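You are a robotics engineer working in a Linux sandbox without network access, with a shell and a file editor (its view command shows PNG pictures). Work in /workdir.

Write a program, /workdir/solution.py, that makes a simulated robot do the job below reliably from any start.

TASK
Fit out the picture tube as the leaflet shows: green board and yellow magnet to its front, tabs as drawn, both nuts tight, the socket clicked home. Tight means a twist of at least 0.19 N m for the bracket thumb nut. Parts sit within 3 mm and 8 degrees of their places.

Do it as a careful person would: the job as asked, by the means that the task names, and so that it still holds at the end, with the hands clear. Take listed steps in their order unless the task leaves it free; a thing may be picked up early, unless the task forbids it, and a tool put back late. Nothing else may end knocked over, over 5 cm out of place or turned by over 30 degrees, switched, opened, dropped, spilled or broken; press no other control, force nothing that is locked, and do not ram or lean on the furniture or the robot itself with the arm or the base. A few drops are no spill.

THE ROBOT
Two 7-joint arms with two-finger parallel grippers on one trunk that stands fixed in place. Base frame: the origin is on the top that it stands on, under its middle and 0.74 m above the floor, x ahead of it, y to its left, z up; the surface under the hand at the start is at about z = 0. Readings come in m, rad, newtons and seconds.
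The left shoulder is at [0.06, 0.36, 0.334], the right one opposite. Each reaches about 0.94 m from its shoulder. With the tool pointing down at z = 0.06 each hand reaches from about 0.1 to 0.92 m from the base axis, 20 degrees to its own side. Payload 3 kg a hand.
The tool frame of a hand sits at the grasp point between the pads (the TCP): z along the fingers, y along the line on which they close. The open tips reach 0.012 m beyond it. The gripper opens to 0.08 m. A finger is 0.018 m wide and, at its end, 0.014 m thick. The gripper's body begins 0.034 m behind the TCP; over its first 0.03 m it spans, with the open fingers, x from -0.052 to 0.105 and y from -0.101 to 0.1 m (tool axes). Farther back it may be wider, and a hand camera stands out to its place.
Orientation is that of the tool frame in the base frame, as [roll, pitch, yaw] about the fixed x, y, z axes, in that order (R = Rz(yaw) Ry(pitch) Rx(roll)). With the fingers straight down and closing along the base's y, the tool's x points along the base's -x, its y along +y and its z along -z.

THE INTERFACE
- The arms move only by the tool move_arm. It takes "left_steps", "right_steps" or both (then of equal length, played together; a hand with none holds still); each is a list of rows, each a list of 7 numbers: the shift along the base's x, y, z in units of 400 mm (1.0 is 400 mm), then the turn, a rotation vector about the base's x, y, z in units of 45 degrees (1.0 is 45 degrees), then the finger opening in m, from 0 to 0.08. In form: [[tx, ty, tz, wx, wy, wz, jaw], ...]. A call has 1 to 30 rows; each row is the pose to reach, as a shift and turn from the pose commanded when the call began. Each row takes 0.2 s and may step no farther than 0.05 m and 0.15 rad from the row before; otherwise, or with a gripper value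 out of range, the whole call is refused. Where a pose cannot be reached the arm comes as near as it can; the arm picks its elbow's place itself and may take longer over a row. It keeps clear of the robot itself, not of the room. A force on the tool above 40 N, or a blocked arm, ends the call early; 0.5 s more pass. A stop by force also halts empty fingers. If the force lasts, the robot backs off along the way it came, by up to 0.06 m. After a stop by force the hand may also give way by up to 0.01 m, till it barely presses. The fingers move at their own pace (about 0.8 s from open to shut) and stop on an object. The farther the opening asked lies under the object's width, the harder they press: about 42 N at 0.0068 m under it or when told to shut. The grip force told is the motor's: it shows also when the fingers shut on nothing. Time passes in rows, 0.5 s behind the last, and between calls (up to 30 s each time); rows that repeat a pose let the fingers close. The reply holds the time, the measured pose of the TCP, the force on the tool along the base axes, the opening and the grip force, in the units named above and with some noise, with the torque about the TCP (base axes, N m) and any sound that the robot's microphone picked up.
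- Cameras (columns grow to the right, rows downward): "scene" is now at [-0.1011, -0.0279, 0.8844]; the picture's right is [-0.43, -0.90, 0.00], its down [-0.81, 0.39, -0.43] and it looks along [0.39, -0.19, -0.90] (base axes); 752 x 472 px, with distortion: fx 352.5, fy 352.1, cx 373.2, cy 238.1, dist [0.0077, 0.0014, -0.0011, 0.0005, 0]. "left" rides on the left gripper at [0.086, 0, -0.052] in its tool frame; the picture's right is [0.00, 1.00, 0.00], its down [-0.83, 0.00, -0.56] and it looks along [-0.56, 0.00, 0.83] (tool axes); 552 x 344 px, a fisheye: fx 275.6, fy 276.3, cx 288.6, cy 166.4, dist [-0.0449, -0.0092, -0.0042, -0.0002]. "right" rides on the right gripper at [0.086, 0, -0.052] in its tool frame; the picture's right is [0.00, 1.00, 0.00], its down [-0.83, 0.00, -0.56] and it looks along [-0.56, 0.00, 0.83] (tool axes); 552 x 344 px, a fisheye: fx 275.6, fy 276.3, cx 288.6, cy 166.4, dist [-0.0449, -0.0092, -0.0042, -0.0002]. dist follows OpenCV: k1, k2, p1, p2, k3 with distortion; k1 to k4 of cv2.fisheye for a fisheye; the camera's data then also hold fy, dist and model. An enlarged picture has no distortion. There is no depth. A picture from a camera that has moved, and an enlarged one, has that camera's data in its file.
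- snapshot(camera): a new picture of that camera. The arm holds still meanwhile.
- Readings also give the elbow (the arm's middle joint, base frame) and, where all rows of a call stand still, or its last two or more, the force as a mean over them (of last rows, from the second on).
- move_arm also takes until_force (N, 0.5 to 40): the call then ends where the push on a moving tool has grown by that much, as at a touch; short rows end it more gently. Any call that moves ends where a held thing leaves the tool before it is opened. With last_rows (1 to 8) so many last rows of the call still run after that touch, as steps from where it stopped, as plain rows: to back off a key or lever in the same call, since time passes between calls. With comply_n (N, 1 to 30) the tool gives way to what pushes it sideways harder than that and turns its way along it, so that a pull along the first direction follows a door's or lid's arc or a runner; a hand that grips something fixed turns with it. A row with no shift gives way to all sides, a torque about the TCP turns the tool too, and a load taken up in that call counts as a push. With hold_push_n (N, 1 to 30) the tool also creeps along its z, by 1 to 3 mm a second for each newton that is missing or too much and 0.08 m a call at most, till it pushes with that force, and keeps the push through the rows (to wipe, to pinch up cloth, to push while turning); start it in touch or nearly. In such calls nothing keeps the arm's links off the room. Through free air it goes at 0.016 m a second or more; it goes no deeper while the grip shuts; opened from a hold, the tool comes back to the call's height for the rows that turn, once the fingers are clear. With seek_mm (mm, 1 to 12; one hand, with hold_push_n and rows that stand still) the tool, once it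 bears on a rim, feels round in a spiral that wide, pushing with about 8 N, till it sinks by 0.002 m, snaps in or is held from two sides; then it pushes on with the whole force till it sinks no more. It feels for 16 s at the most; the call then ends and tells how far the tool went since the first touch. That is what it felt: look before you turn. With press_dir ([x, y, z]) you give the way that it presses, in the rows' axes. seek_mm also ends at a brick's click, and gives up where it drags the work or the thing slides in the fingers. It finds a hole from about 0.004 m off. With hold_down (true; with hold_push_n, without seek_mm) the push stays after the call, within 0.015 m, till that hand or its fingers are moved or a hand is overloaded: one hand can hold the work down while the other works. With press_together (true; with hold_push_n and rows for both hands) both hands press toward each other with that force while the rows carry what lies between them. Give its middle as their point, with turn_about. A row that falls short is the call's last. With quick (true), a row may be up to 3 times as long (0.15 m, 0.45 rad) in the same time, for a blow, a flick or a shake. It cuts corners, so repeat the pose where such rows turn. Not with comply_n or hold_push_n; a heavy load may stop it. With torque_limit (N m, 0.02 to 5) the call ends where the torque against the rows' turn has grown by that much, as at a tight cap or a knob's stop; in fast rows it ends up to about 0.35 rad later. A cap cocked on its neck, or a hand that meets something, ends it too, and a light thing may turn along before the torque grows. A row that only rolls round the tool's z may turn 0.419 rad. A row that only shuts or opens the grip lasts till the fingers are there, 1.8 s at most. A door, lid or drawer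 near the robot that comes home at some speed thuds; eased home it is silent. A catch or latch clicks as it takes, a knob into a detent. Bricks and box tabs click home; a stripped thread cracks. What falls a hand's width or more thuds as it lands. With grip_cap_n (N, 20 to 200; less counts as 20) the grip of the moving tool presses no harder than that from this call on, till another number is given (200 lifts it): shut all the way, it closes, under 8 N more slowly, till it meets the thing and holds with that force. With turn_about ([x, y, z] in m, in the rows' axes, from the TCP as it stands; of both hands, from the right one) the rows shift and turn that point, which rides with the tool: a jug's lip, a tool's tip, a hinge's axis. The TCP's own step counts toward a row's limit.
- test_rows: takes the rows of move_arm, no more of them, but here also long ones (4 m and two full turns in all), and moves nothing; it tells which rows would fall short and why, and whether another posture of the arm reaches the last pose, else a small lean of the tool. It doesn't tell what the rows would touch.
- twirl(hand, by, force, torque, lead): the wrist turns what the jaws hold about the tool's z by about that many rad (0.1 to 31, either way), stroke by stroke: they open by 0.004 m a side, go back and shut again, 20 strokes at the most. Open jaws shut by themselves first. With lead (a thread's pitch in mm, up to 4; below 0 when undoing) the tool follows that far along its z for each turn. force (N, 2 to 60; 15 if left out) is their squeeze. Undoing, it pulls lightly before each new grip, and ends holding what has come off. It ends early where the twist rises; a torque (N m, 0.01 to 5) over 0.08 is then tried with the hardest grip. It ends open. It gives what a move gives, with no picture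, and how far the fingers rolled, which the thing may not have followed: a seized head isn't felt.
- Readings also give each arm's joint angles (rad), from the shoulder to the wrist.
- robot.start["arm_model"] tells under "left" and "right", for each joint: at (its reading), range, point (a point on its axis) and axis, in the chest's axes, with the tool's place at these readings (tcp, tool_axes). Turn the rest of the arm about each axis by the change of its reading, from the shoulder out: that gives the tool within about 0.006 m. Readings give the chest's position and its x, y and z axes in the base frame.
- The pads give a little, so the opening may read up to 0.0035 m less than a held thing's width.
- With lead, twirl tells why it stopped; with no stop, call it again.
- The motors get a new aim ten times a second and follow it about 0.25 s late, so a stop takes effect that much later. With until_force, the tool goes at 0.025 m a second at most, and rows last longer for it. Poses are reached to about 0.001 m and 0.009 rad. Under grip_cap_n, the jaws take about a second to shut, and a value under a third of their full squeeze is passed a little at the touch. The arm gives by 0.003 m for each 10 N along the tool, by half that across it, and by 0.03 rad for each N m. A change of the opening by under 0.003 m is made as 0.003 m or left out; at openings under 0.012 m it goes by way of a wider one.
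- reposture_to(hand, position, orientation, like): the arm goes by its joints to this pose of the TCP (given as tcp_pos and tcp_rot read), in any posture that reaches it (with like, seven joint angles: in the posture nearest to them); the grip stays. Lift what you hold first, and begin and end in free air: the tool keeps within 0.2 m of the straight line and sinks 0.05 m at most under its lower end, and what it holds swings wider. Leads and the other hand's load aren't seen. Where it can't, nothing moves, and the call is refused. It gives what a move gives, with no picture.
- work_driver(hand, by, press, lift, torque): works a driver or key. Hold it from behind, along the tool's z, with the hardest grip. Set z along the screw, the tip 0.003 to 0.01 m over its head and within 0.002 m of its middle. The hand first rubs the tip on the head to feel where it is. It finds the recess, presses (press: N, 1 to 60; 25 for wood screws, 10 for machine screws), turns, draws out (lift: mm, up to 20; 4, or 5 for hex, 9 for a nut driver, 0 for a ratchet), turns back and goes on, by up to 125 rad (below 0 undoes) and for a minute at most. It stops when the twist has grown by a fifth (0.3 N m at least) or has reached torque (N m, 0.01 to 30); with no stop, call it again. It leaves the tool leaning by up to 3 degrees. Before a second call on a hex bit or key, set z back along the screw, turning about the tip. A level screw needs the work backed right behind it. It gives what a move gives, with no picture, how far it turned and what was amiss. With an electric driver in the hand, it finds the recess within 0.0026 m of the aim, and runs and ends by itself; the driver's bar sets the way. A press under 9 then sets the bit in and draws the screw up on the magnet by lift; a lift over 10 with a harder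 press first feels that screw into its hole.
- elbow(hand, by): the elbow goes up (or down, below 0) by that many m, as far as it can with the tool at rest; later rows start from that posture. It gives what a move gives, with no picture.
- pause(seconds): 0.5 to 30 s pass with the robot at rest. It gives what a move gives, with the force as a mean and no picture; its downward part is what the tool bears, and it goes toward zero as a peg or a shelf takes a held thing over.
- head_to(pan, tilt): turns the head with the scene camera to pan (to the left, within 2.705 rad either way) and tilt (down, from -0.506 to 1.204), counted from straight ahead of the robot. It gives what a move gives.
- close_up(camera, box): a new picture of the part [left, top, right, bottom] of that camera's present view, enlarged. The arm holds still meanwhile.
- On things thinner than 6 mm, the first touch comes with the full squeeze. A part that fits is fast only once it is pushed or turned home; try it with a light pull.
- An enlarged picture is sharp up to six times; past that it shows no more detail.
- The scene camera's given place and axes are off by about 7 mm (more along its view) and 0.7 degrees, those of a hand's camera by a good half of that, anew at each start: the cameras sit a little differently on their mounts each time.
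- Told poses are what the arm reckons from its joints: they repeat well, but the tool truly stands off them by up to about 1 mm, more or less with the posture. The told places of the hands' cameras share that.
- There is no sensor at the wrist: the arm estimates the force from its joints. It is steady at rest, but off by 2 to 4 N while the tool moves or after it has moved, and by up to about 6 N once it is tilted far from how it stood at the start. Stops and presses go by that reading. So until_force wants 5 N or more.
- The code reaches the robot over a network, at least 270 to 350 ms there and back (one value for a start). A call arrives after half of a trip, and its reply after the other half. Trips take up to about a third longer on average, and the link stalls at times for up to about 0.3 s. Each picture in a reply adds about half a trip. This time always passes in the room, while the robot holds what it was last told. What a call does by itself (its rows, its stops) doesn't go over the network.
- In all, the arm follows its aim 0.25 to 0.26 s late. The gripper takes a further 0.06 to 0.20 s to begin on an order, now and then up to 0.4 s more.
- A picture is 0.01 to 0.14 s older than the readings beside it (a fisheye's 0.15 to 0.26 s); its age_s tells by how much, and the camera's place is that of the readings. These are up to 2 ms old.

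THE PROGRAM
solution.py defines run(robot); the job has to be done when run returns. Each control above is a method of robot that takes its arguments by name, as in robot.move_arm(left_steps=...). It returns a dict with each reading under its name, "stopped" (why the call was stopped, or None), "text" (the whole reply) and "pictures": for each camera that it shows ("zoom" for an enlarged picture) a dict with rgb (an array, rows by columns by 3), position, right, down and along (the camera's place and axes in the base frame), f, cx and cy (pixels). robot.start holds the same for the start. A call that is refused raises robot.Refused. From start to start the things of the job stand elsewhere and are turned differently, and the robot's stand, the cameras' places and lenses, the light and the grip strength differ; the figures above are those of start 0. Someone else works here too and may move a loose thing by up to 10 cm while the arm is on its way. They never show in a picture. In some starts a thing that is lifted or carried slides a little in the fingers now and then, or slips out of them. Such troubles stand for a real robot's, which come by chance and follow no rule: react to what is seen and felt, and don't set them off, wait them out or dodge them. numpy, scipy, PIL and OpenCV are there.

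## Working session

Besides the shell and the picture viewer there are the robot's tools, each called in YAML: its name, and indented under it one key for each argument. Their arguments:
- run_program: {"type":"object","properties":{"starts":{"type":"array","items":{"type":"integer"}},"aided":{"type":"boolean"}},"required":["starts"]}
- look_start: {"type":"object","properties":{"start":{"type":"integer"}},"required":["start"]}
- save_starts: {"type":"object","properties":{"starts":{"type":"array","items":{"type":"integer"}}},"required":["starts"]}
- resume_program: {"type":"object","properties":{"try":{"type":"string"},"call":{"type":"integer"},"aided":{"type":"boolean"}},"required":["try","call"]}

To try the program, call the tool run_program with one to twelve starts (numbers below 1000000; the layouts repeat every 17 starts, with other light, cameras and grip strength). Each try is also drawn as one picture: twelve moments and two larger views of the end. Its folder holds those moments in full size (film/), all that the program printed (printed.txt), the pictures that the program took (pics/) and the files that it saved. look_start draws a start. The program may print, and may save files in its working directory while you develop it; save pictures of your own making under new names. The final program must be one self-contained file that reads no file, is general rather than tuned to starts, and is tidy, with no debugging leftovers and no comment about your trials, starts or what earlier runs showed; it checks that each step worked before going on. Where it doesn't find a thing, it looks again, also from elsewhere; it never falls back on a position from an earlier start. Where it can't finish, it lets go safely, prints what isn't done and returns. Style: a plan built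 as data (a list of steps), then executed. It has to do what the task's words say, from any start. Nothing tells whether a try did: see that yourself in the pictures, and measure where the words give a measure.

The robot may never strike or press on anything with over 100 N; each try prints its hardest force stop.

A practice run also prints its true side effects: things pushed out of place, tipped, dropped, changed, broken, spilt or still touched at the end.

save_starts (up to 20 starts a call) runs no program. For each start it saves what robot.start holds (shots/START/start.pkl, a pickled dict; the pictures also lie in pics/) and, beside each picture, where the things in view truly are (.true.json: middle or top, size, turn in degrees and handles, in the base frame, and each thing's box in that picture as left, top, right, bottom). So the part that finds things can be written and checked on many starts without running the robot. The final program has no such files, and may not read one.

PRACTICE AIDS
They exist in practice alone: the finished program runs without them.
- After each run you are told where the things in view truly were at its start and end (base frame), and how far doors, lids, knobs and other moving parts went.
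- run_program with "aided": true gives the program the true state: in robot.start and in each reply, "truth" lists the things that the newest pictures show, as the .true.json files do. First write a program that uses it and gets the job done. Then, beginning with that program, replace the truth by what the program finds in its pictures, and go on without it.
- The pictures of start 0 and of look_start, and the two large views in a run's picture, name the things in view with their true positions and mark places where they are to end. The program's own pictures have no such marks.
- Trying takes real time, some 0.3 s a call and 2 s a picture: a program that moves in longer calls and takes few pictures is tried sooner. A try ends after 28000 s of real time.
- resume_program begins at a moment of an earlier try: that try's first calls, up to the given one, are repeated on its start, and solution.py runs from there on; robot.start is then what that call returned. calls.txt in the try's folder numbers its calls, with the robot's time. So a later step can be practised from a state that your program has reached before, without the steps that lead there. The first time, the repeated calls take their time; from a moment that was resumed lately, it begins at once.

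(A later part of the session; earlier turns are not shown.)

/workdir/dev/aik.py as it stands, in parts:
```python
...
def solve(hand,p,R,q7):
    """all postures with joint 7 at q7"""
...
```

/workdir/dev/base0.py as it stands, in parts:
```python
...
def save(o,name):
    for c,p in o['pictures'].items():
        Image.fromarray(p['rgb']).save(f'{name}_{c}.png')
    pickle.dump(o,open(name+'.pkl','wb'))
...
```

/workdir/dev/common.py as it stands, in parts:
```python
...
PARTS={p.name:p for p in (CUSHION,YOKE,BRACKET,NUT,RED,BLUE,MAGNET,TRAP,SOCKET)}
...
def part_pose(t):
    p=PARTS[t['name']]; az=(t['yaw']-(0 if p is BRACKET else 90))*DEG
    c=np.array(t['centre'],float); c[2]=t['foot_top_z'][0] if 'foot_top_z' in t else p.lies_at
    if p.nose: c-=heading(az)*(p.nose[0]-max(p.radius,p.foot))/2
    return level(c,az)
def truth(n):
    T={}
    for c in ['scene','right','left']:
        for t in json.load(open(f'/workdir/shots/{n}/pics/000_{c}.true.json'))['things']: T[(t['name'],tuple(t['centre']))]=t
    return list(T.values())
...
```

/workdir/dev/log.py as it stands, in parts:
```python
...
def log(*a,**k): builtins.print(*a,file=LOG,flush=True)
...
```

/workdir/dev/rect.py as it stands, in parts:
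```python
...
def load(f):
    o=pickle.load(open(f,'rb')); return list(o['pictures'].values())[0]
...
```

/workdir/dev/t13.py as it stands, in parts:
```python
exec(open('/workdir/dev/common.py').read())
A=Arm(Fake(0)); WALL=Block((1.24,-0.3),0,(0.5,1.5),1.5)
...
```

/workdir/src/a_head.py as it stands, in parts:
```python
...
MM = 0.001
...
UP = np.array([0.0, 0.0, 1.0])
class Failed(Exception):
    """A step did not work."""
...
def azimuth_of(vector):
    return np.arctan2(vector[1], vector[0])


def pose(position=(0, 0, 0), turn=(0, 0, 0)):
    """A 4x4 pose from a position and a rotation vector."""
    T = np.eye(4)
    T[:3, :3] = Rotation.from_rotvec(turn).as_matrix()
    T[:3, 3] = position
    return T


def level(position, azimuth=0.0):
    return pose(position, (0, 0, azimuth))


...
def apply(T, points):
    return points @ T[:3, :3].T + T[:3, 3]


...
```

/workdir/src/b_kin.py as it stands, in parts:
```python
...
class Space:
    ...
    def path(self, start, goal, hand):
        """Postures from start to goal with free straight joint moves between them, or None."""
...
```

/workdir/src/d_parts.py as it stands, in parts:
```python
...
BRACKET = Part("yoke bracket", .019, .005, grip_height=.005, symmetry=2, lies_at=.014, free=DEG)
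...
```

```bash
cd /workdir; ls runs/030_start21 runs/030_start21/* | head -80; cat dev/vm.py; cat dev/rect.py; python3 -c "
import pickle
t=pickle.load(open('runs/030_start21/truth.pkl','rb'))
for k,v in t.items(): print(k,v)
"
```

```text
runs/030_start21/calls.txt
runs/030_start21/film.png
runs/030_start21/log.txt
runs/030_start21/printed.txt
runs/030_start21/solution.py
runs/030_start21/truth.pkl
runs/030_start21/v003_survey0.pkl
runs/030_start21/v004_tile0.pkl
runs/030_start21/v006_survey1.pkl
runs/030_start21/v007_tile1.pkl
runs/030_start21/v009_survey2.pkl
runs/030_start21/v010_tile2.pkl
runs/030_start21/v012_survey3.pkl
runs/030_start21/v013_tile3.pkl
runs/030_start21/v015_survey4.pkl
runs/030_start21/v017_survey5.pkl
runs/030_start21/v019_leaflet.pkl
runs/030_start21/v021_cal0.pkl
runs/030_start21/v023_cal1.pkl
runs/030_start21/v025_cal2.pkl
runs/030_start21/v028_pre_yoke-bracket.pkl
runs/030_start21/v031_pre_bracket-thumb-nut.pkl
runs/030_start21/v036_pre_neck-socket.pkl
runs/030_start21/v041_pre_rubber-cushion-ring.pkl
runs/030_start21/v046_pre_blue-centring-ring.pkl
runs/030_start21/v051_pre_deflection-yoke.pkl
runs/030_start21/v058_pre_red-centring-ring.pkl
runs/030_start21/v062_pre_focus-magnet.pkl
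runs/030_start21/v066_pre_ion-trap.pkl

runs/030_start21:
calls.txt
film
film.png
log.txt
pics
printed.txt
solution.py
truth.pkl
v003_survey0.pkl
v004_tile0.pkl
v006_survey1.pkl
v007_tile1.pkl
v009_survey2.pkl
v010_tile2.pkl
v012_survey3.pkl
v013_tile3.pkl
v015_survey4.pkl
v017_survey5.pkl
v019_leaflet.pkl
v021_cal0.pkl
v023_cal1.pkl
v025_cal2.pkl
v028_pre_yoke-bracket.pkl
v031_pre_bracket-thumb-nut.pkl
v036_pre_neck-socket.pkl
v041_pre_rubber-cushion-ring.pkl
v046_pre_blue-centring-ring.pkl
v051_pre_deflection-yoke.pkl
v058_pre_red-centring-ring.pkl
v062_pre_focus-magnet.pkl
v066_pre_ion-trap.pkl

runs/030_start21/film:
00_0s.png
01_11s.png
02_23s.png
03_38s.png
04_49s.png
05_61s.png
06_70s.png
07_85s.png
08_97s.png
09_108s.png
10_123s.png
11_130s.png

runs/030_start21/pics:
000_left.json
000_left.png
import sys,pickle,glob,numpy as np
from PIL import Image, ImageDraw
def vm(files,cols=4,size=400,out='/workdir/pics/a.png'):
    n=len(files); rows=(n+cols-1)//cols
    W=Image.new('RGB',(size*min(cols,n),size*rows))
    for i,f in enumerate(files):
        im=Image.fromarray(pickle.load(open(f,'rb'))['pic']['rgb']) if f.endswith('pkl') else Image.open(f).convert('RGB')
        k=size/max(im.size); im=im.resize((int(im.size[0]*k),int(im.size[1]*k)),Image.LANCZOS)
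        ImageDraw.Draw(im).text((3,3),f.split('/')[-1][:-4],fill=(255,255,0))
        W.paste(im,((i%cols)*size,(i//cols)*size))
    W.save(out)
if __name__=='__main__': vm(sys.argv[3:],int(sys.argv[1]),int(sys.argv[2]))
import numpy as np, pickle, cv2
exec(open('/workdir/dev/base0.py').read())
def load(f):
    o=pickle.load(open(f,'rb')); return list(o['pictures'].values())[0]
def rect(c,org,ex,ey,half,n=540,grid=0.005):
    g=(np.arange(n)-(n-1)/2)*2*half/n
    X,Y=np.meshgrid(g,g)
    P=np.array(org)+X.reshape(-1,1)*np.array(ex)+Y.reshape(-1,1)*np.array(ey)
    u=project(c,P).astype(np.float32).reshape(n,n,2)
    im=cv2.remap(c['rgb'],u[...,0],u[...,1],cv2.INTER_LINEAR).copy()
    if grid:
        o=im.copy()
        for k in range(-int(half/grid),int(half/grid)+1):
            i=int(round(k*grid*n/2/half+(n-1)/2))
            col=(255,255,0) if k==0 else (0,255,255)
            cv2.line(o,(i,0),(i,n),col,1); cv2.line(o,(0,i),(n,i),col,1)
        im=cv2.addWeighted(im,0.75,o,0.25,0)
    return im
def tile(ims,cols,out='/workdir/pics/a.png'):
    h=max(i.shape[0] for i in ims); w=max(i.shape[1] for i in ims); rows=(len(ims)+cols-1)//cols
    W=np.zeros((rows*h,cols*w,3),np.uint8)
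    for k,i in enumerate(ims):
        if i.ndim==2: i=np.dstack([i]*3)
        W[k//cols*h:k//cols*h+i.shape[0],k%cols*w:k%cols*w+i.shape[1]]=i
    Image.fromarray(W).save(out)
rubber cushion ring {'name': 'rubber cushion ring', 'centre': [0.137, -0.216, 0.004], 'size': [0.042, 0.042, 0.008], 'yaw': -107.0, 'tilt': 0, 'foot_top_z': [0.0, 0.008]}
deflection yoke {'name': 'deflection yoke', 'centre': [0.161, -0.094, 0.016], 'size': [0.054, 0.055, 0.032], 'yaw': 77.0, 'tilt': 0, 'foot_top_z': [0.0, 0.032]}
yoke bracket {'name': 'yoke bracket', 'centre': [0.255, -0.381, 0.017], 'size': [0.156, 0.038, 0.005], 'yaw': 7.0, 'tilt': 0, 'foot_top_z': [0.014, 0.019]}
red centring ring {'name': 'red centring ring', 'centre': [0.397, -0.011, 0.004], 'size': [0.034, 0.048, 0.008], 'yaw': -139.0, 'tilt': 0, 'foot_top_z': [0.0, 0.008]}
blue centring ring {'name': 'blue centring ring', 'centre': [0.441, -0.165, 0.004], 'size': [0.034, 0.048, 0.008], 'yaw': 17.0, 'tilt': 0, 'foot_top_z': [0.0, 0.008]}
focus magnet {'name': 'focus magnet', 'centre': [0.307, 0.013, 0.007], 'size': [0.045, 0.045, 0.014], 'yaw': 51.0, 'tilt': 0, 'foot_top_z': [0.0, 0.014]}
ion trap {'name': 'ion trap', 'centre': [0.199, 0.017, 0.005], 'size': [0.029, 0.04, 0.01], 'yaw': -37.0, 'tilt': 0, 'foot_top_z': [0.0, 0.01]}
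bracket thumb nut0 {'name': 'bracket thumb nut', 'centre': [0.208, -0.455, 0.007], 'size': [0.026, 0.026, 0.014], 'yaw': -112.0, 'tilt': 0, 'foot_top_z': [0.0, 0.014]}
bracket thumb nut1 {'name': 'bracket thumb nut', 'centre': [0.372, -0.366, 0.007], 'size': [0.026, 0.026, 0.014], 'yaw': -53.0, 'tilt': 0, 'foot_top_z': [0.0, 0.014]}
neck socket {'name': 'neck socket', 'centre': [0.44, -0.341, 0.009], 'size': [0.026, 0.026, 0.018], 'yaw': -64.0, 'tilt': 0, 'foot_top_z': [0.0, 0.018]}
picture tube leaflet {'name': 'picture tube leaflet', 'centre': [0.591, -0.136, 0.133], 'size': [0.42, 0.193, 0.265], 'yaw': -88.0, 'tilt': 0, 'foot_top_z': [0.0, 0.265]}
tall glass tube {'name': 'tall glass tube', 'centre': [0.229, -0.548, 0.053], 'size': [0.034, 0.034, 0.1], 'yaw': -90.0, 'tilt': 0, 'foot_top_z': [0.003, 0.103]}
black metal tube {'name': 'black metal tube', 'centre': [0.229, -0.598, 0.036], 'size': [0.031, 0.031, 0.066], 'yaw': -90.0, 'tilt': 0, 'foot_top_z': [0.003, 0.069]}
yellow coil can {'name': 'yellow coil can', 'centre': [0.177, -0.548, 0.037], 'size': [0.022, 0.022, 0.06], 'yaw': -90.0, 'tilt': 0, 'foot_top_z': [0.007, 0.067]}
bracket rest {'name': 'bracket rest', 'centre': [0.255, -0.381, 0.007], 'size': [0.044, 0.09, 0.014], 'yaw': -83.0, 'tilt': 0, 'foot_top_z': [0.0, 0.014]}
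red metal tube {'name': 'red metal tube', 'centre': [0.177, -0.598, 0.036], 'size': [0.031, 0.031, 0.066], 'yaw': -90.0, 'tilt': 0, 'foot_top_z': [0.003, 0.069]}
turret leaflet {'name': 'turret leaflet', 'centre': [0.564, 0.38, 0.133], 'size': [0.42, 0.193, 0.265], 'yaw': -90.0, 'tilt': 0, 'foot_top_z': [0.0, 0.265]}
brown channel strip {'name': 'brown channel strip', 'centre': [0.324, 0.5, 0.039], 'size': [0.012, 0.012, 0.068], 'yaw': -90.0, 'tilt': 0, 'foot_top_z': [0.005, 0.073]}
chassis leaflet {'name': 'chassis leaflet', 'centre': [0.414, -0.815, 0.133], 'size': [0.42, 0.193, 0.265], 'yaw': -90.0, 'tilt': 0, 'foot_top_z': [0.0, 0.265]}
turret drum {'name': 'turret drum', 'centre': [0.27, 0.38, 0.081], 'size': [0.136, 0.136, 0.162], 'yaw': -90.0, 'tilt': 0, 'foot_top_z': [0.0, 0.162]}
picture tube {'name': 'picture tube', 'centre': [0.257, -0.25, 0.086], 'size': [0.16, 0.116, 0.172], 'yaw': -90.0, 'tilt': 0, 'foot_top_z': [0.0, 0.172]}
red channel strip {'name': 'red channel strip', 'centre': [0.274, 0.5, 0.039], 'size': [0.012, 0.012, 0.068], 'yaw': -90.0, 'tilt': 0, 'foot_top_z': [0.005, 0.073]}
green channel strip {'name': 'green channel strip', 'centre': [0.324, 0.54, 0.039], 'size': [0.012, 0.012, 0.068], 'yaw': -90.0, 'tilt': 0, 'foot_top_z': [0.005, 0.073]}
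retaining plate {'name': 'retaining plate', 'centre': [0.31, 0.245, 0.007], 'size': [0.06, 0.06, 0.014], 'yaw': -90.0, 'tilt': 0, 'foot_top_z': [0.0, 0.014]}
```

```bash
cd /workdir; python3 dev/vm.py 3 552 runs/030_start21/v*survey*.pkl
```

```text
(no output)
```

View /workdir/pics/a.png

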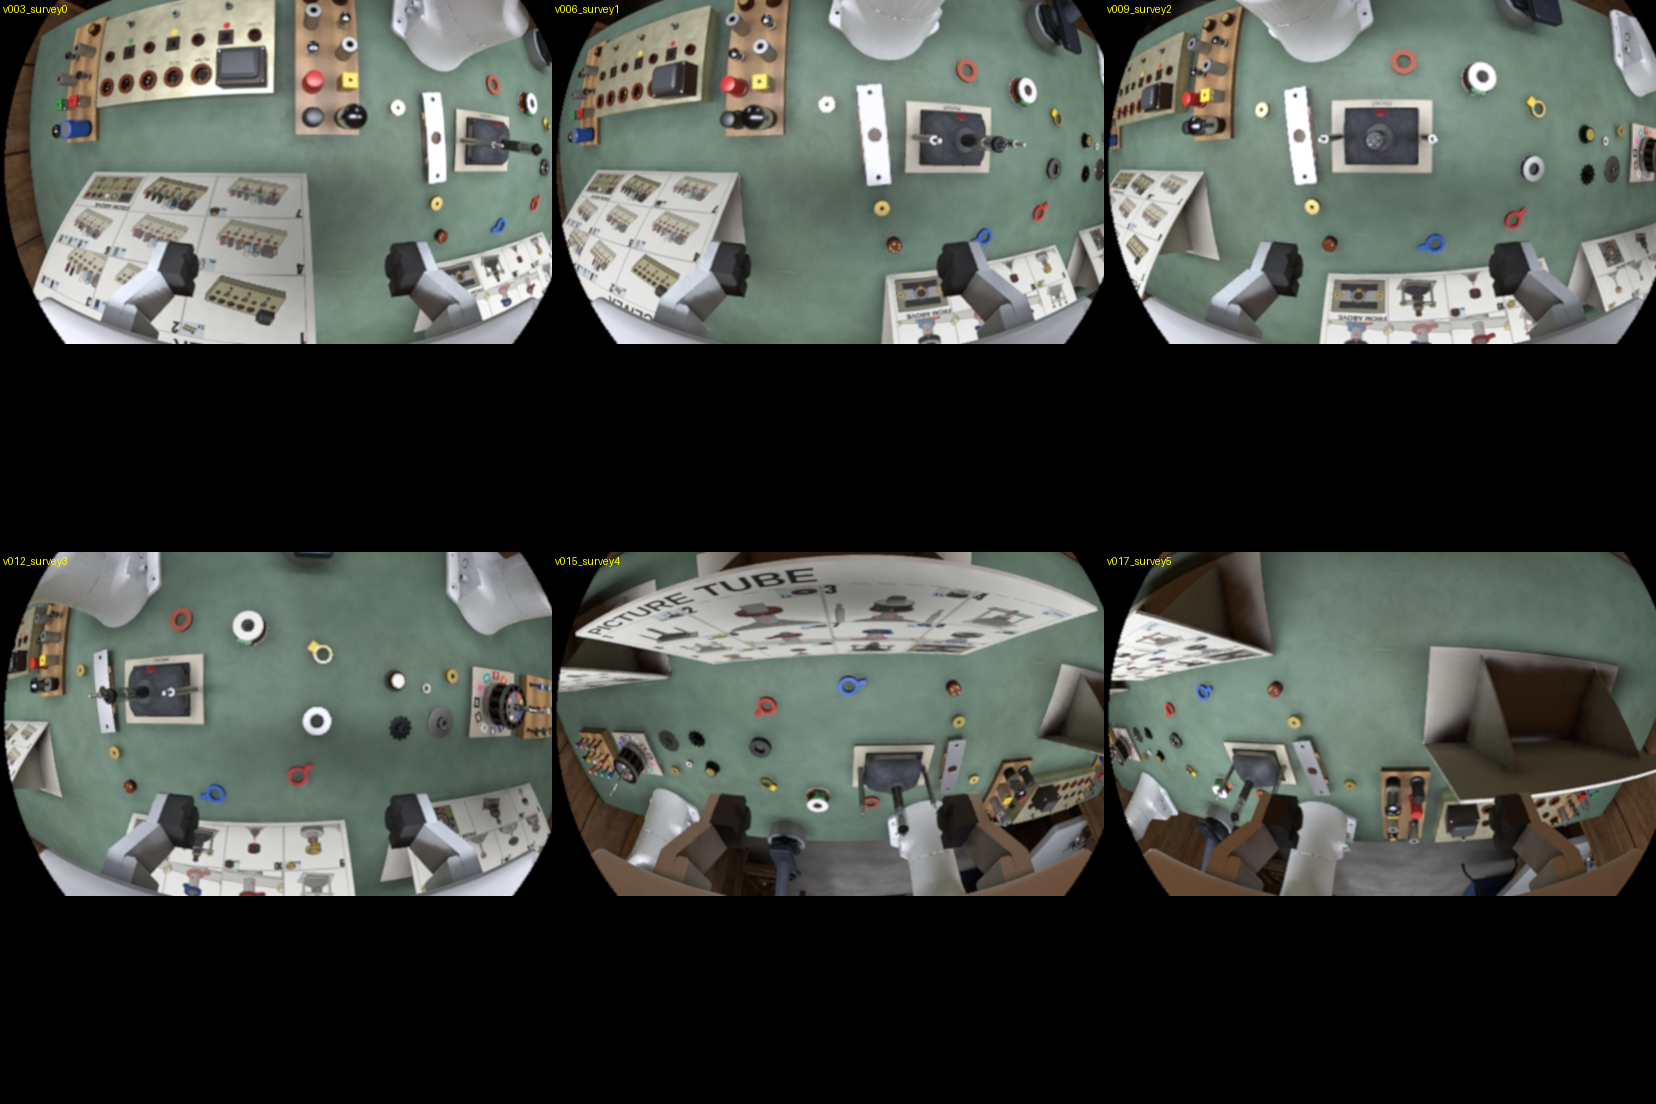

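```bash
cd /workdir; python3 dev/vm.py 4 420 runs/030_start21/v*tile*.pkl runs/030_start21/v*cal*.pkl runs/030_start21/v*pre*.pkl; python3 -c "
import pickle
o=pickle.load(open('runs/030_start21/v004_tile0.pkl','rb'))
print({k:v for k,v in o['pic'].items() if k!='rgb'}, o['pic']['rgb'].shape,o['T'])
o=pickle.load(open('runs/030_start21/v003_survey0.pkl','rb'))
print({k:v for k,v in o['pic'].items() if k!='rgb'}, o['pic']['rgb'].shape)
st=pickle.load(open('shots/0/start.pkl','rb'))
print(st.keys()); print({k:v for k,v in st['pictures']['right'].items() if k!='rgb'}); print({k:v for k,v in st['pictures']['scene'].items() if k!='rgb'})
"
```

```text
{'position': array([ 0.2446, -0.6306,  0.4344]), 'right': array([ 1.1e-03,  1.0e+00, -9.0e-04]), 'down': array([ 9.895e-01, -9.000e-04,  1.440e-01]), 'along': array([ 1.440e-01, -9.000e-04, -9.895e-01]), 'f': 442.8, 'cx': 277.5, 'cy': 365.7, 'age_s': 0.177} (552, 552, 3) [[-0.90001055  0.00228683 -0.43586212  0.2993    ]
 [ 0.00143341  0.99999636  0.00228683 -0.6306    ]
 [ 0.43586576  0.00143341 -0.90001055  0.3499    ]
 [ 0.          0.          0.          1.        ]]
{'position': array([ 0.2445, -0.6307,  0.4344]), 'right': array([ 1.2e-03,  1.0e+00, -7.0e-04]), 'down': array([ 0.9895, -0.0011,  0.1439]), 'along': array([ 1.439e-01, -8.000e-04, -9.895e-01]), 'f': 275.6, 'cx': 288.6, 'cy': 166.4, 'fy': 276.3, 'dist': array([-0.0449, -0.0092, -0.0042, -0.0002]), 'model': 'fisheye', 'age_s': 0.168} (344, 552, 3)
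dict_keys(['stopped', 'text', 'time_s', 'left_tcp_pos', 'left_tcp_rot', 'left_contact_force', 'left_ft_torque', 'left_width', 'left_gripper_force', 'left_joint angles', 'left_elbow', 'right_tcp_pos', 'right_tcp_rot', 'right_contact_force', 'right_ft_torque', 'right_width', 'right_gripper_force', 'right_joint angles', 'right_elbow', 'chest position', 'chest axes', 'head pan, tilt', 'pictures', 'arm_model'])
{'position': array([ 0.2025, -0.4389,  0.3892]), 'right': array([0.0013, 1.    , 0.0026]), 'down': array([ 0.8275, -0.0026,  0.5615]), 'along': array([ 0.5615,  0.0014, -0.8275]), 'f': 275.6, 'cx': 288.6, 'cy': 166.4, 'fy': 276.3, 'dist': array([-0.0449, -0.0092, -0.0042, -0.0002]), 'model': 'fisheye', 'age_s': 0.184}
{'position': array([-0.1011, -0.0279,  0.8844]), 'right': array([-0.4282, -0.9037,  0.    ]), 'down': array([-0.8143,  0.3858, -0.4337]), 'along': array([ 0.3919, -0.1857, -0.9011]), 'f': 352.5, 'cx': 373.2, 'cy': 238.1, 'fy': 352.1, 'dist': array([ 0.0077,  0.0014, -0.0011,  0.0005,  0.    ]), 'model': 'radial', 'age_s': 0.046}
```

View /workdir/pics/a.png

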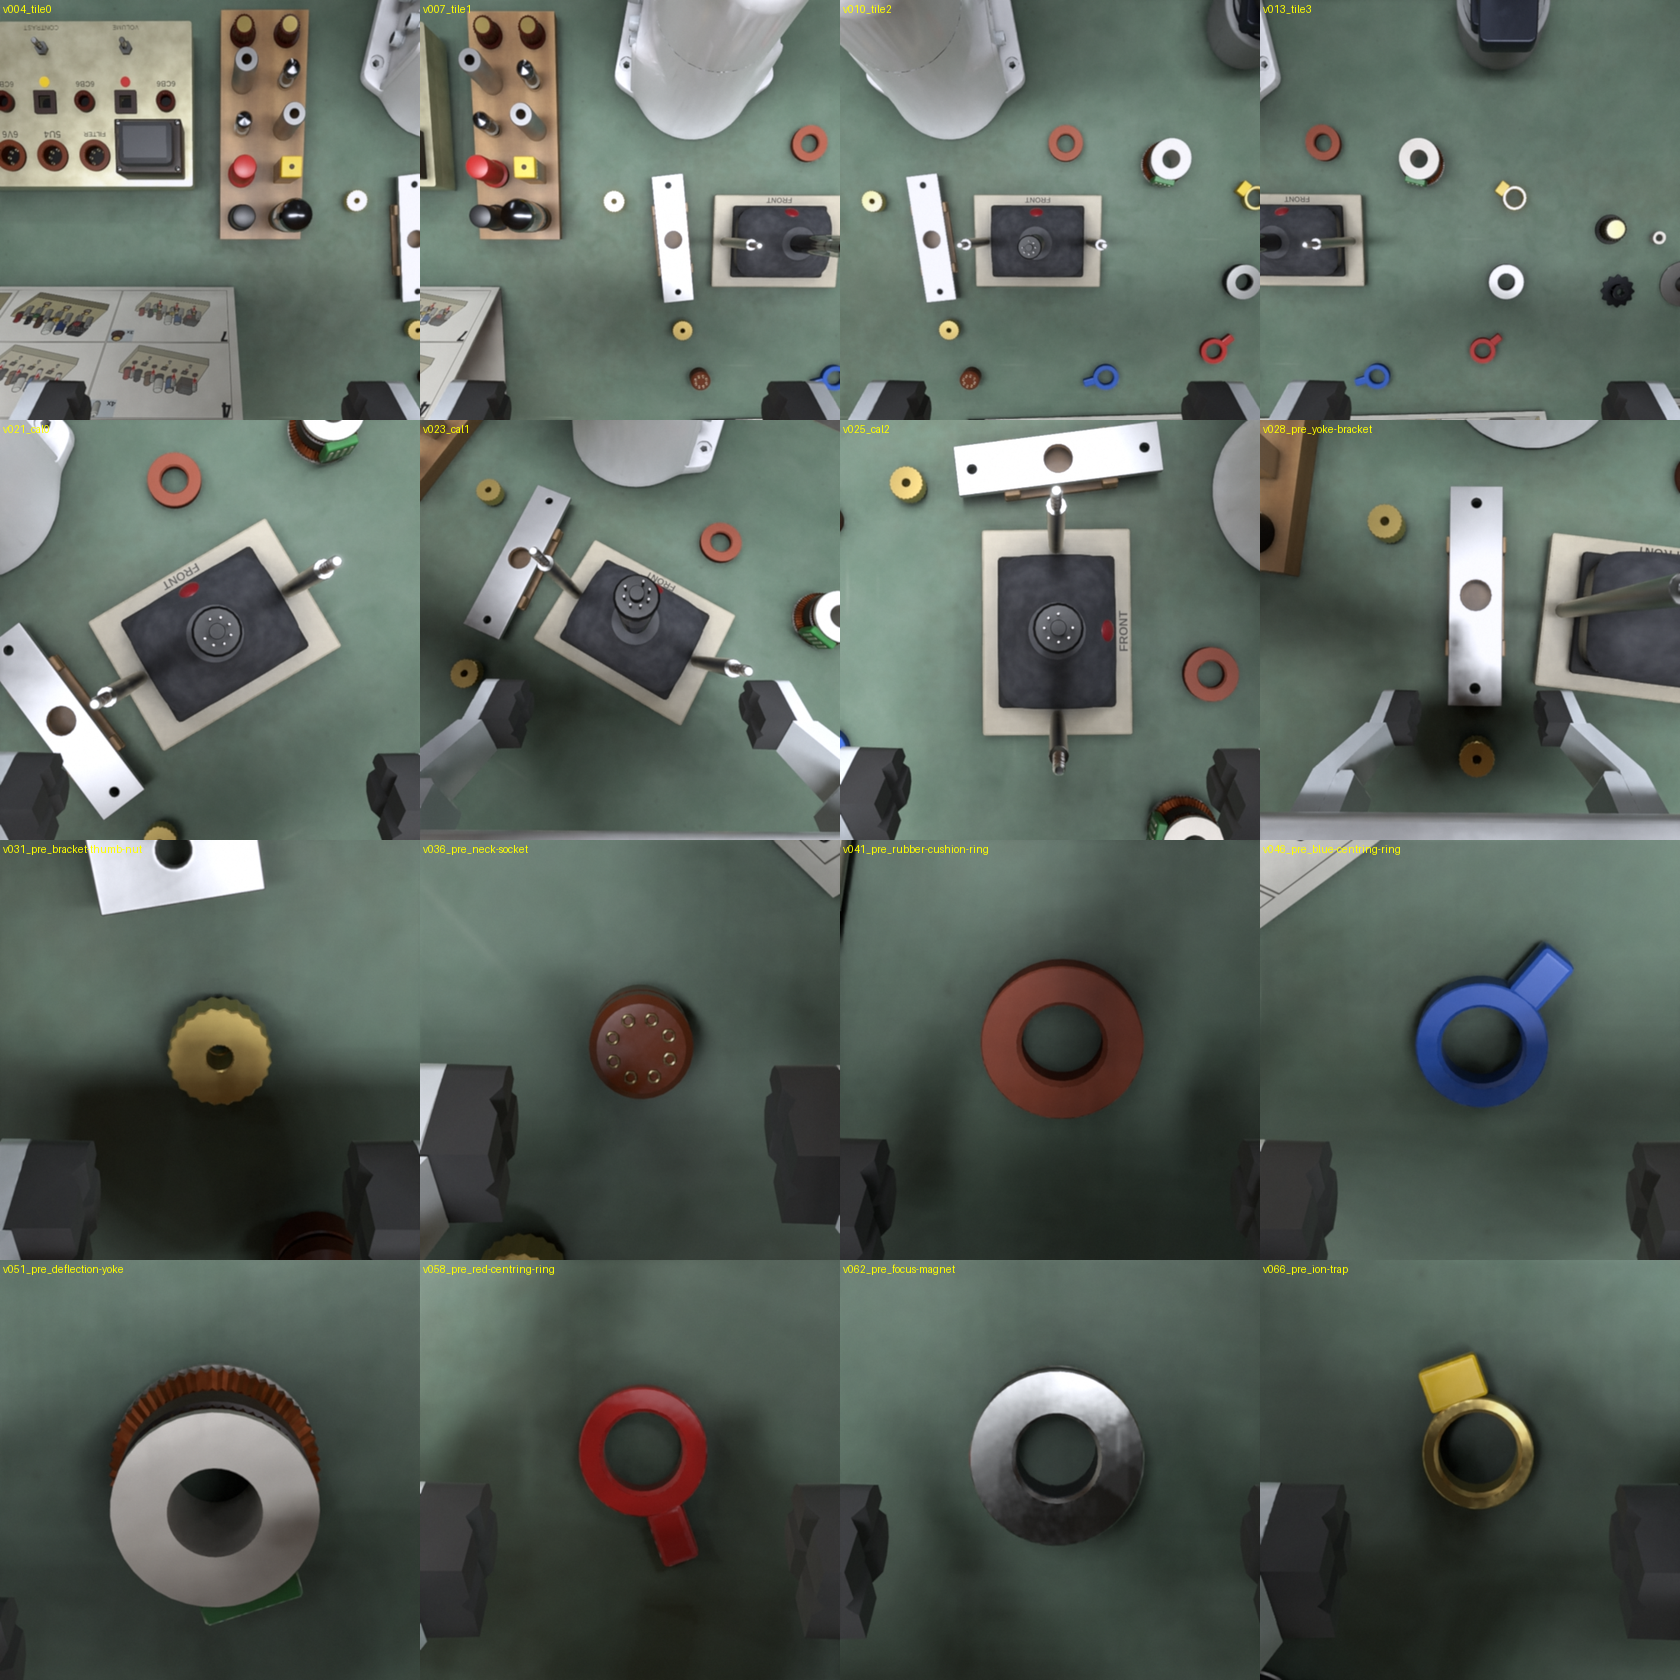

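```bash
cd /workdir; ls runs/012_start15/*.pkl runs/024_start15/*.pkl runs/027_start15/*.pkl runs/028_start15/*.pkl runs/026_start15/*.pkl 2>/dev/null| sed 's/runs\///' | tr '\n' ' '; python3 dev/vm.py 4 420 runs/012_start15/v*{beside,over}*.pkl runs/024_start15/v*over_nut*.pkl runs/027_start15/v*beside*.pkl
```

```text
012_start15/v003_survey0.pkl 012_start15/v005_survey1.pkl 012_start15/v007_survey2.pkl 012_start15/v011_pre_cushion.pkl 012_start15/v017_beside_cushion.pkl 012_start15/v019_over_cushion.pkl 012_start15/v021_down_cushion.pkl 012_start15/v024_done_cushion.pkl 012_start15/v028_pre_deflection.pkl 012_start15/v034_beside_deflection.pkl 012_start15/v036_over_deflection.pkl 012_start15/v038_down_deflection.pkl 012_start15/v041_done_deflection.pkl 012_start15/v047_pre_yoke.pkl 012_start15/v056_beside_yoke.pkl 012_start15/v058_over_yoke.pkl 012_start15/v060_down_yoke.pkl 012_start15/v063_done_yoke.pkl 012_start15/v067_pre_thumb.pkl 024_start15/v010_pre_thumb.pkl 024_start15/v022_over_nut.pkl 024_start15/v024_down_nut.pkl 027_start15/v008_pre_centring.pkl 027_start15/v014_beside_centring.pkl 027_start15/v016_over_centring.pkl 027_start15/v018_down_centring.pkl 027_start15/v021_done_centring.pkl 027_start15/v026_pre_centring.pkl 027_start15/v032_beside_centring.pkl 027_start15/v034_over_centring.pkl 027_start15/v036_down_centring.pkl 027_start15/v039_done_centring.pkl 027_start15/v043_pre_focus.pkl 027_start15/v049_beside_focus.pkl 027_start15/v051_over_focus.pkl 027_start15/v053_down_focus.pkl 027_start15/v056_done_focus.pkl 027_start15/v061_pre_ion.pkl 027_start15/v075_pre_ion.pkl 027_start15/v081_beside_ion.pkl 027_start15/v083_over_ion.pkl 027_start15/v085_down_ion.pkl 027_start15/v088_done_ion.pkl 027_start15/v092_pre_neck.pkl 027_start15/v113_pre_neck.pkl 027_start15/v121_beside_socket.pkl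 027_start15/v123_over_socket.pkl 028_start15/v004_a.pkl 028_start15/v006_b.pkl 028_start15/v016_c.pkl 028_start15/v024_d.pkl 028_start15/v027_e.pkl 
```

View /workdir/pics/a.png

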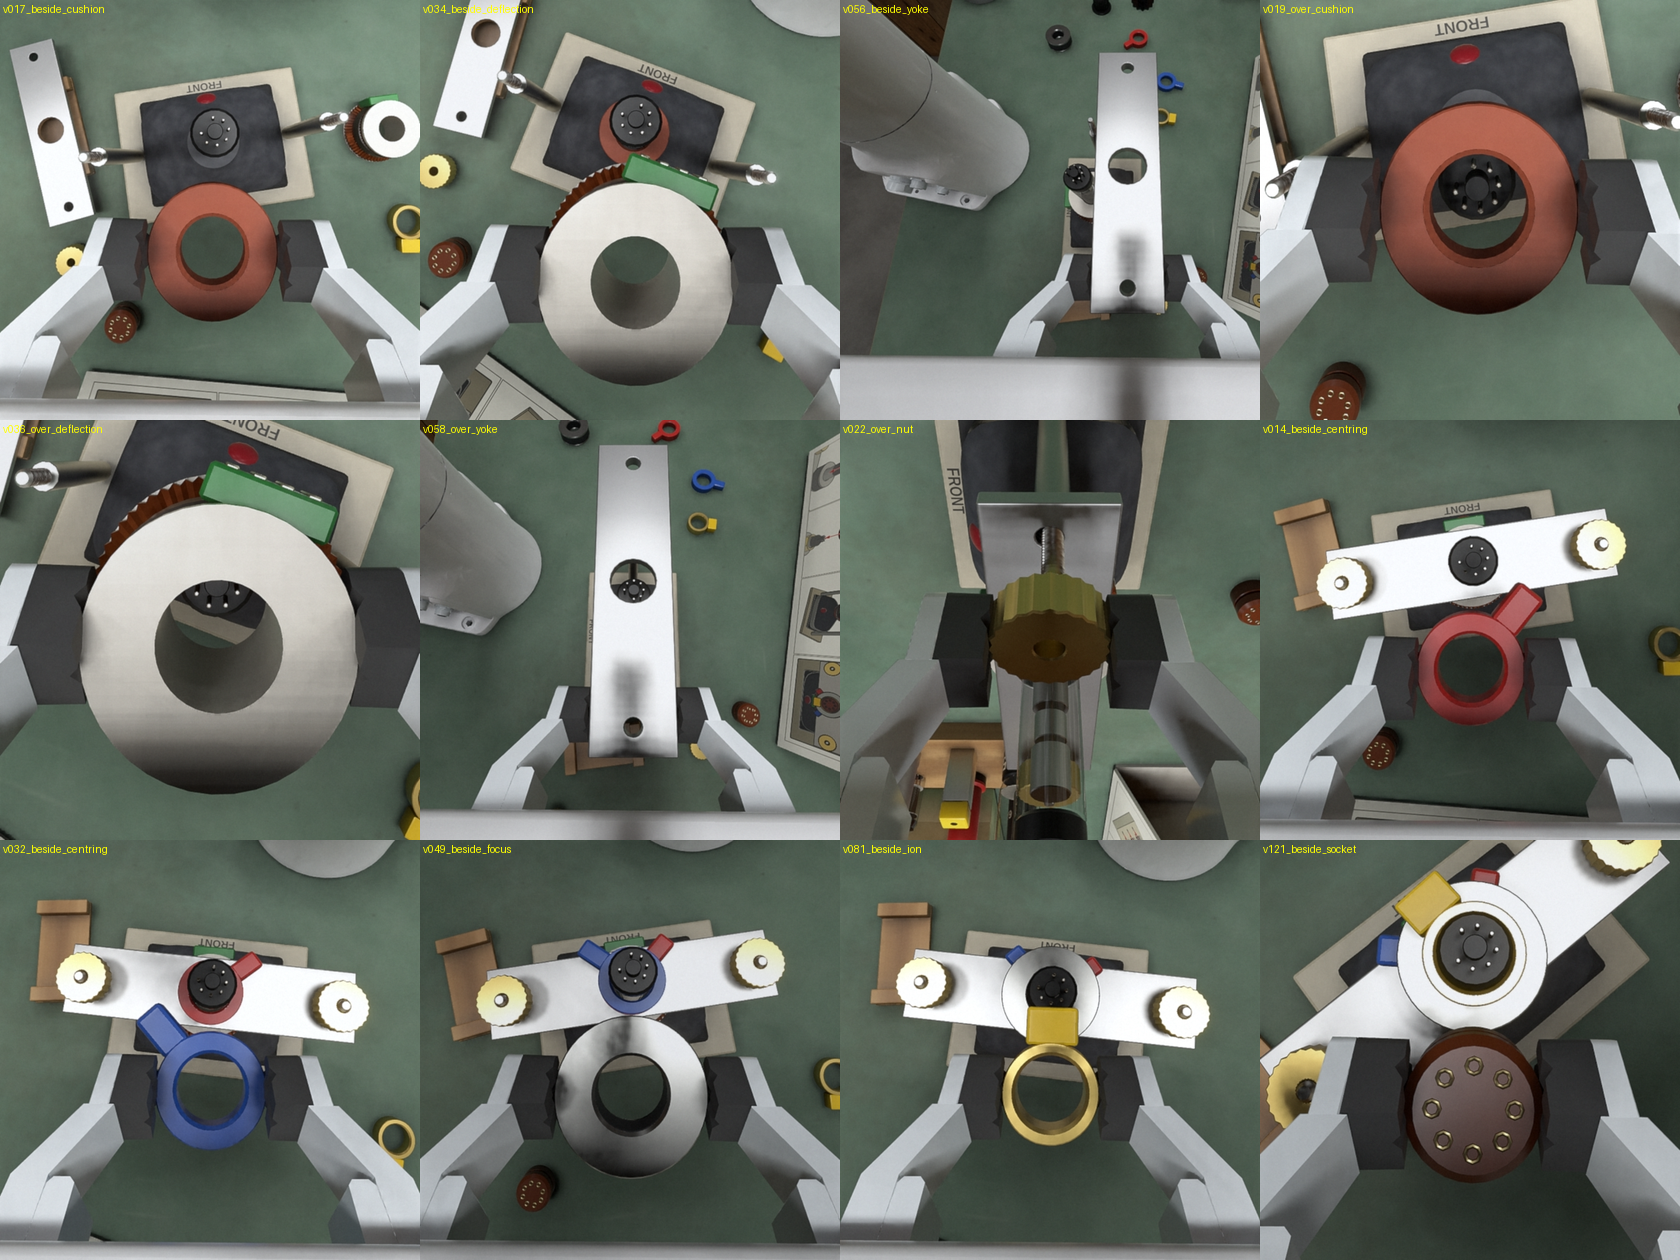

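```bash
cd /workdir; cat > src/e_view.py <<'EOF'

# ---------------------------------------------------------------- pictures

class View:
    """A picture with its camera; `mount` corrects the camera's told pose."""

    def __init__(self, picture, mount=np.eye(4)):
        self.rgb = picture["rgb"].astype(np.float32)
        self.focal = np.array([picture["f"], picture.get("fy", picture["f"])])
        self.centre, self.bend = np.array([picture["cx"], picture["cy"]]), picture.get("dist")
        axes = Rotation.from_matrix(np.c_[picture["right"], picture["down"], picture["along"]])
        self.told = pose(picture["position"], axes.as_rotvec())
        self.T = self.told @ mount
        self.tone = cv2.GaussianBlur(np.sqrt(self.rgb + 4), (0, 0), 0.7)

    def project(self, points, T=None):
        """Pixels of points in the base frame, seen from the camera's pose or from T."""
        T = self.T if T is None else T
        p = (points - T[:3, 3]) @ T[:3, :3]
        if self.bend is None:
            return self.centre + self.focal * p[..., :2] / np.maximum(p[..., 2:], 1e-6)
        off = np.hypot(p[..., :1], p[..., 1:2]) + 1e-12
        angle = np.arctan2(off, p[..., 2:])
        bent = angle * np.polyval([*self.bend[::-1], 1], np.minimum(angle, 1.2) ** 2)
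        return self.centre + self.focal * p[..., :2] * bent / off

    def inside(self, pixels, border=2):
        return np.all((pixels > border) & (pixels < np.array(self.rgb.shape[1::-1]) - 1 - border), -1)

    def scale(self, point):
        """Pixels for each metre at a point."""
        across = np.cross(point - self.T[:3, 3], self.T[:3, 1])
        return np.linalg.norm(self.project(point + MM * across / np.linalg.norm(across)) - self.project(point)) / MM

    def chroma(self, points):
        """Log ratios of red and of blue to green at the points."""
        rgb = np.log(sample(self.rgb, self.project(points)) + 3)
        return rgb[..., [0, 2]] - rgb[..., 1:2]


def sample(image, pixels):
    """The image's values at an array of pixel positions."""
    rows = np.clip(pixels, -9, 9999).astype(np.float32).reshape(len(pixels), -1, 2)
    values = cv2.remap(image, rows, None, cv2.INTER_LINEAR, borderMode=cv2.BORDER_REPLICATE)
    return values.reshape(pixels.shape[:-1] + image.shape[2:])


def plane(centre, reach, step):
    """A level square grid of points; its rows run along y and its columns along x."""
    ticks = np.arange(-np.ceil(reach / step), np.ceil(reach / step) + 1) * step
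    return np.stack(np.broadcast_arrays(ticks[None], ticks[:, None], 0), -1) + centre


def edge_peaks(view, edges, T, reach):
    """Where the picture has an edge across each edge point within `reach` pixels.

    Gives the points that are in sight, their normals in the picture, the pixels found and a weight for each.
    """
    points, along, facing = apply(T, edges[:, 0]), edges[:, 1] @ T[:3, :3].T, edges[:, 2] @ T[:3, :3].T
    pixels, sight = view.project(points), view.T[:3, 3] - points
    seen = view.inside(pixels) & ((sight * facing).sum(1) > 0.1 * np.linalg.norm(sight, axis=1))
    if seen.sum() < 8:
        raise Failed("out of sight")
    pixels = pixels[seen]
    tangent = view.project(points[seen] + 0.1 * MM * along[seen]) - pixels
    tangent /= np.linalg.norm(tangent, axis=1, keepdims=True)
    normal = tangent[:, ::-1] * (1, -1)
    offsets = np.arange(-np.ceil(reach) - 1.5, np.ceil(reach) + 1.6, 0.5)
    line = pixels[:, None] + offsets[:, None] * normal[:, None]
    profile = sum(sample(view.tone, line + k * tangent[:, None]) for k in (-1, 0, 1)) / 3
    slope, offsets = np.linalg.norm(profile[:, 2:] - profile[:, :-2], axis=-1), offsets[2:-2]
    before, here, after = slope[:, :-2], slope[:, 1:-1], slope[:, 2:]
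    strength = np.where((here >= before) & (here > after), here ** 2 / (here ** 2 + FAINT ** 2), 0)
    k = np.arange(len(here)), np.argmax(strength * here ** 0.3 * np.exp(-(offsets / reach) ** 2), axis=1)
    found = offsets[k[1]] + 0.25 * (after - before)[k] / np.maximum(2 * here - before - after, 1e-6)[k] * (strength[k] > 0)
    return edges[seen, 0], normal, pixels + found[:, None] * normal, strength[k]


FAINT = 0.3                         # the step in tone for each pixel that counts half as an edge


def fit_edges(views, edges, T, slack, reach, mount=None, mount_slack=None):
    """Move a shape from T till its edges lie on those in the pictures: (pose, share of the edges found, mount).

    `slack` tells how far it may be off along and about its own axes (0 holds it), and `reach` how far from
    its edges those of the picture may lie. With `mount_slack`, the camera's mount is fitted too.
    """
    slack = np.r_[slack, np.zeros(6) if mount is None else mount_slack]
    free, x = slack > 0, np.zeros(np.count_nonzero(slack))
    middle = edges[:, 0].mean(0)

    def poses(x):
        d = np.zeros(12)
        d[free] = x * slack[free]
        return T @ pose(middle + d[:3], d[3:6]) @ pose(-middle), pose(d[6:9], d[9:])

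    def misses(x, peaks):
        at, fix = poses(x)
        return [((v.project(apply(at, p), camera @ fix) - found) * normal).sum(1)
                for v, camera, (p, normal, found, _) in zip(views, cameras, peaks)]

    cameras, scales = [v.T for v in views], [v.scale(apply(T, middle)) for v in views]
    for narrow in (1, 1, .6, .4, .25, .15, .15):
        at, fix = poses(x)
        for v, camera in zip(views, cameras):
            v.T = camera @ fix
        widths = [max(1.5, reach * narrow * scale) for scale in scales]
        peaks = [edge_peaks(v, edges, at, width) for v, width in zip(views, widths)]
        for _ in range(3):
            weights = np.concatenate([np.sqrt(p[3] / (1 + (2.5 * miss / width) ** 2)) / width
                                      for p, miss, width in zip(peaks, misses(x, peaks), widths)])
            here = np.concatenate(misses(x, peaks))
            J = np.array([np.concatenate(misses(x + 1e-3 * e, peaks)) - here for e in np.eye(len(x))]) * weights / 1e-3
            x = x - np.linalg.solve(J @ J.T + np.eye(len(x)), J @ (here * weights) + x)
    share = np.concatenate([p[3] * np.exp(-(miss / max(1, 0.3 * MM * scale)) ** 2)
                            for p, miss, scale in zip(peaks, misses(x, peaks), scales)])
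    at, fix = poses(x)
    return at, share.sum() / max(len(share), 0.5 * len(edges) * len(views)), None if mount is None else mount @ fix


def search_edges(view, edges, centre, reach, step, turns=(0,), keep=4):
    """Level poses at the height of `centre` in which the shape's topmost edges best match the picture."""
    height = edges[:, 0, 2].max()
    edges = edges[edges[:, 0, 2] > height - 1.6 * MM]
    size = int(np.linalg.norm(edges[:, 0, :2], axis=1).max() / step) + 2
    grid = plane(centre + UP * height, reach + size * step, step)
    pixels = view.project(grid)
    blur = max(0.3, 0.45 * step * view.scale(centre + UP * height))
    flat = sample(cv2.GaussianBlur(view.tone, (0, 0), blur), pixels)
    slope = cv2.Sobel(flat, -1, 1, 0, scale=1 / 8) + 1j * cv2.Sobel(flat, -1, 0, 1, scale=1 / 8)
    power = (abs(slope) ** 2).sum(-1)
    field = (slope ** 2).sum(-1) / (power + 0.3 * cv2.GaussianBlur(power, (0, 0), 2) + FAINT ** 2) * view.inside(pixels)
    best, turned = -np.ones(field.shape), np.zeros(field.shape)
    for turn in turns:
        place = np.exp(1j * turn) * (edges[:, 0, 0] + 1j * edges[:, 0, 1]) / step
        normal = 1j * np.exp(1j * turn) * (edges[:, 1, 0] + 1j * edges[:, 1, 1])
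        kernel = np.zeros((2 * size + 1,) * 2, complex)
        np.add.at(kernel, (np.rint(place.imag).astype(int) + size, np.rint(place.real).astype(int) + size), normal ** 2)
        match = sum(cv2.filter2D(np.float32(f(field)), -1, np.float32(f(kernel))) for f in (np.real, np.imag))
        turned, best = np.where(match > best, turn, turned), np.maximum(match, best)
    near = np.linalg.norm(grid[..., :2] - centre[:2], ord=np.inf, axis=-1) <= reach
    rows, columns = np.nonzero((best == ndimage.maximum_filter(best, 5)) & near & (best > 0.12 * len(edges)))
    order = np.argsort(-best[rows, columns])[:keep]
    return [level(grid[r, c] - UP * height, turned[r, c]) for r, c in zip(rows[order], columns[order])]
EOF
python3 - <<'EOF'
import re
s=open('/workdir/src/d_parts.py').read()
print(s[:200])
EOF
cat > dev/vis.py <<'EOF'
exec(open('/workdir/dev/common.py').read())
from PIL import Image
RUNS=sorted(glob.glob('/workdir/runs/029_start*')+glob.glob('/workdir/runs/030_start*'),key=lambda r:int(r.split('start')[1]))
RUNS=[r for r in RUNS if os.path.exists(r+'/truth.pkl')]
def tile(ims,cols,out='/workdir/pics/a.png'):
    h=max(i.shape[0] for i in ims); w=max(i.shape[1] for i in ims); rows=(len(ims)+cols-1)//cols
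    W=np.zeros((rows*h,cols*w,3),np.uint8)
    for k,i in enumerate(ims):
        i=np.clip(i,0,255)
        if i.ndim==2: i=np.dstack([i]*3)
        W[k//cols*h:k//cols*h+i.shape[0],k%cols*w:k%cols*w+i.shape[1]]=i
    Image.fromarray(W).save(out)
def rectify(v,T,half,n=540,grid=0.005,gamma=1):
    g=plane(np.zeros(3),half,2*half/n)[:n,:n]; im=sample(v.rgb,v.project(apply(T,g)))[::-1].copy()
    im=255*(im/255)**gamma
    if grid:
        o=im.copy(); c=np.ceil(n/2)
        for k in range(-int(half/grid),int(half/grid)+1):
            i=int(round(k*grid*n/2/half+c)); col=(255,255,0) if k==0 else (0,255,255)
            cv2.line(o,(i,0),(i,n),col,1); cv2.line(o,(0,n-1-i),(n,n-1-i),col,1)
        im=0.8*im+0.2*o
    return im
def overlay(v,edges,T,size=420,crop=1.25,text='',gamma=0.8):
    p=apply(T,edges[:,0]); u=v.project(p); s=v.T[:3,3]-p; ok=(s*(edges[:,2]@T[:3,:3].T)).sum(1)>0.1*np.linalg.norm(s,axis=1)
    c=(u.min(0)+u.max(0))/2; h=(u.max(0)-u.min(0)).max()/2*crop; k=size/2/h
    im=cv2.warpAffine(v.rgb,np.array([[k,0,size/2-k*c[0]],[0,k,size/2-k*c[1]]]),(size,size),flags=cv2.INTER_CUBIC)
    im=(255*(np.clip(im,0,255)/255)**gamma).astype(np.uint8)
    for q in ((u[ok]-c)*k+size/2): cv2.circle(im,tuple(np.rint(q*16).astype(int)),12,(0,255,255),-1,cv2.LINE_AA,4)
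    cv2.putText(im,text,(3,14),0,0.45,(255,255,0),1)
    return im
EOF
cat > dev/v1.py <<'EOF'
exec(open('/workdir/dev/vis.py').read())
def circle(r,z,c=(0,0),facing=0):
    a=np.linspace(0,2*np.pi,max(6,int(2*np.pi*r/(1.5*MM))),endpoint=False); out=np.c_[np.cos(a),np.sin(a),0*a]
    return np.stack([out*r+(*c,z),np.cross(UP,out),facing*out+(0 if facing else UP)],1)
run=RUNS[int(sys.argv[1])]; tr=load(run+'/truth.pkl'); ims=[]
for f in sorted(glob.glob(run+'/v*pre_*.pkl')):
    name=f.split('pre_')[1][:-4].replace('-',' '); part=PARTS[name]; o=load(f); v=View(o['pic'])
    if part is BRACKET: continue
    t=min([t for t in tr.values() if t['name']==name],key=lambda t:np.linalg.norm(t['centre']-o['T'][:3,3])); T=part_pose(t)
    E=circle(part.radius,part.height)
    c=search_edges(v,E,T[:3,3],0.012,0.3*MM)[0]
    T2,q,_=fit_edges([v],E,level(c[:3,3],azimuth_of(T[:3,0])),[.003,.003,0,0,0,0],1*MM)
    print(name,(T2[:3,3]-T[:3,3])*1000,q,v.T[:3,3]-T2[:3,3])
    ims.append(rectify(v,T2@pose(UP*part.height),0.033,540,0.005,0.7))
tile(ims,3)
EOF
python3 dev/v1.py 4
```

```text
# ---------------------------------------------------------------- the things

@dataclass(frozen=True)
class Part:
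    """A part's frame sits in the middle of its underside, with x along its tab, boa
bracket thumb nut [-1.515  1.353  0.   ] 0.3394822728116687 [-0.061  0.001  0.154]
neck socket [ 1.189 -1.608  0.   ] 0.5208317923652319 [0.025 0.03  0.171]
rubber cushion ring [-2.008 -2.667  0.   ] 0.4220850345952954 [ 0.016 -0.059  0.154]
blue centring ring [-1.148 -2.954  0.   ] 0.3758333236400226 [ 0.053 -0.032  0.154]
deflection yoke [-0.708 -0.194  0.   ] 0.5968938524513324 [-0.052  0.033  0.168]
red centring ring [-2.612 -2.521  0.   ] 0.45540338304013506 [ 0.017 -0.034  0.168]
focus magnet [-0.645 -0.21   0.   ] 0.3141036980481743 [-0.018 -0.035  0.168]
ion trap [-2.331 -0.515  0.   ] 0.4847121574811902 [-0.031 -0.021  0.168]
```

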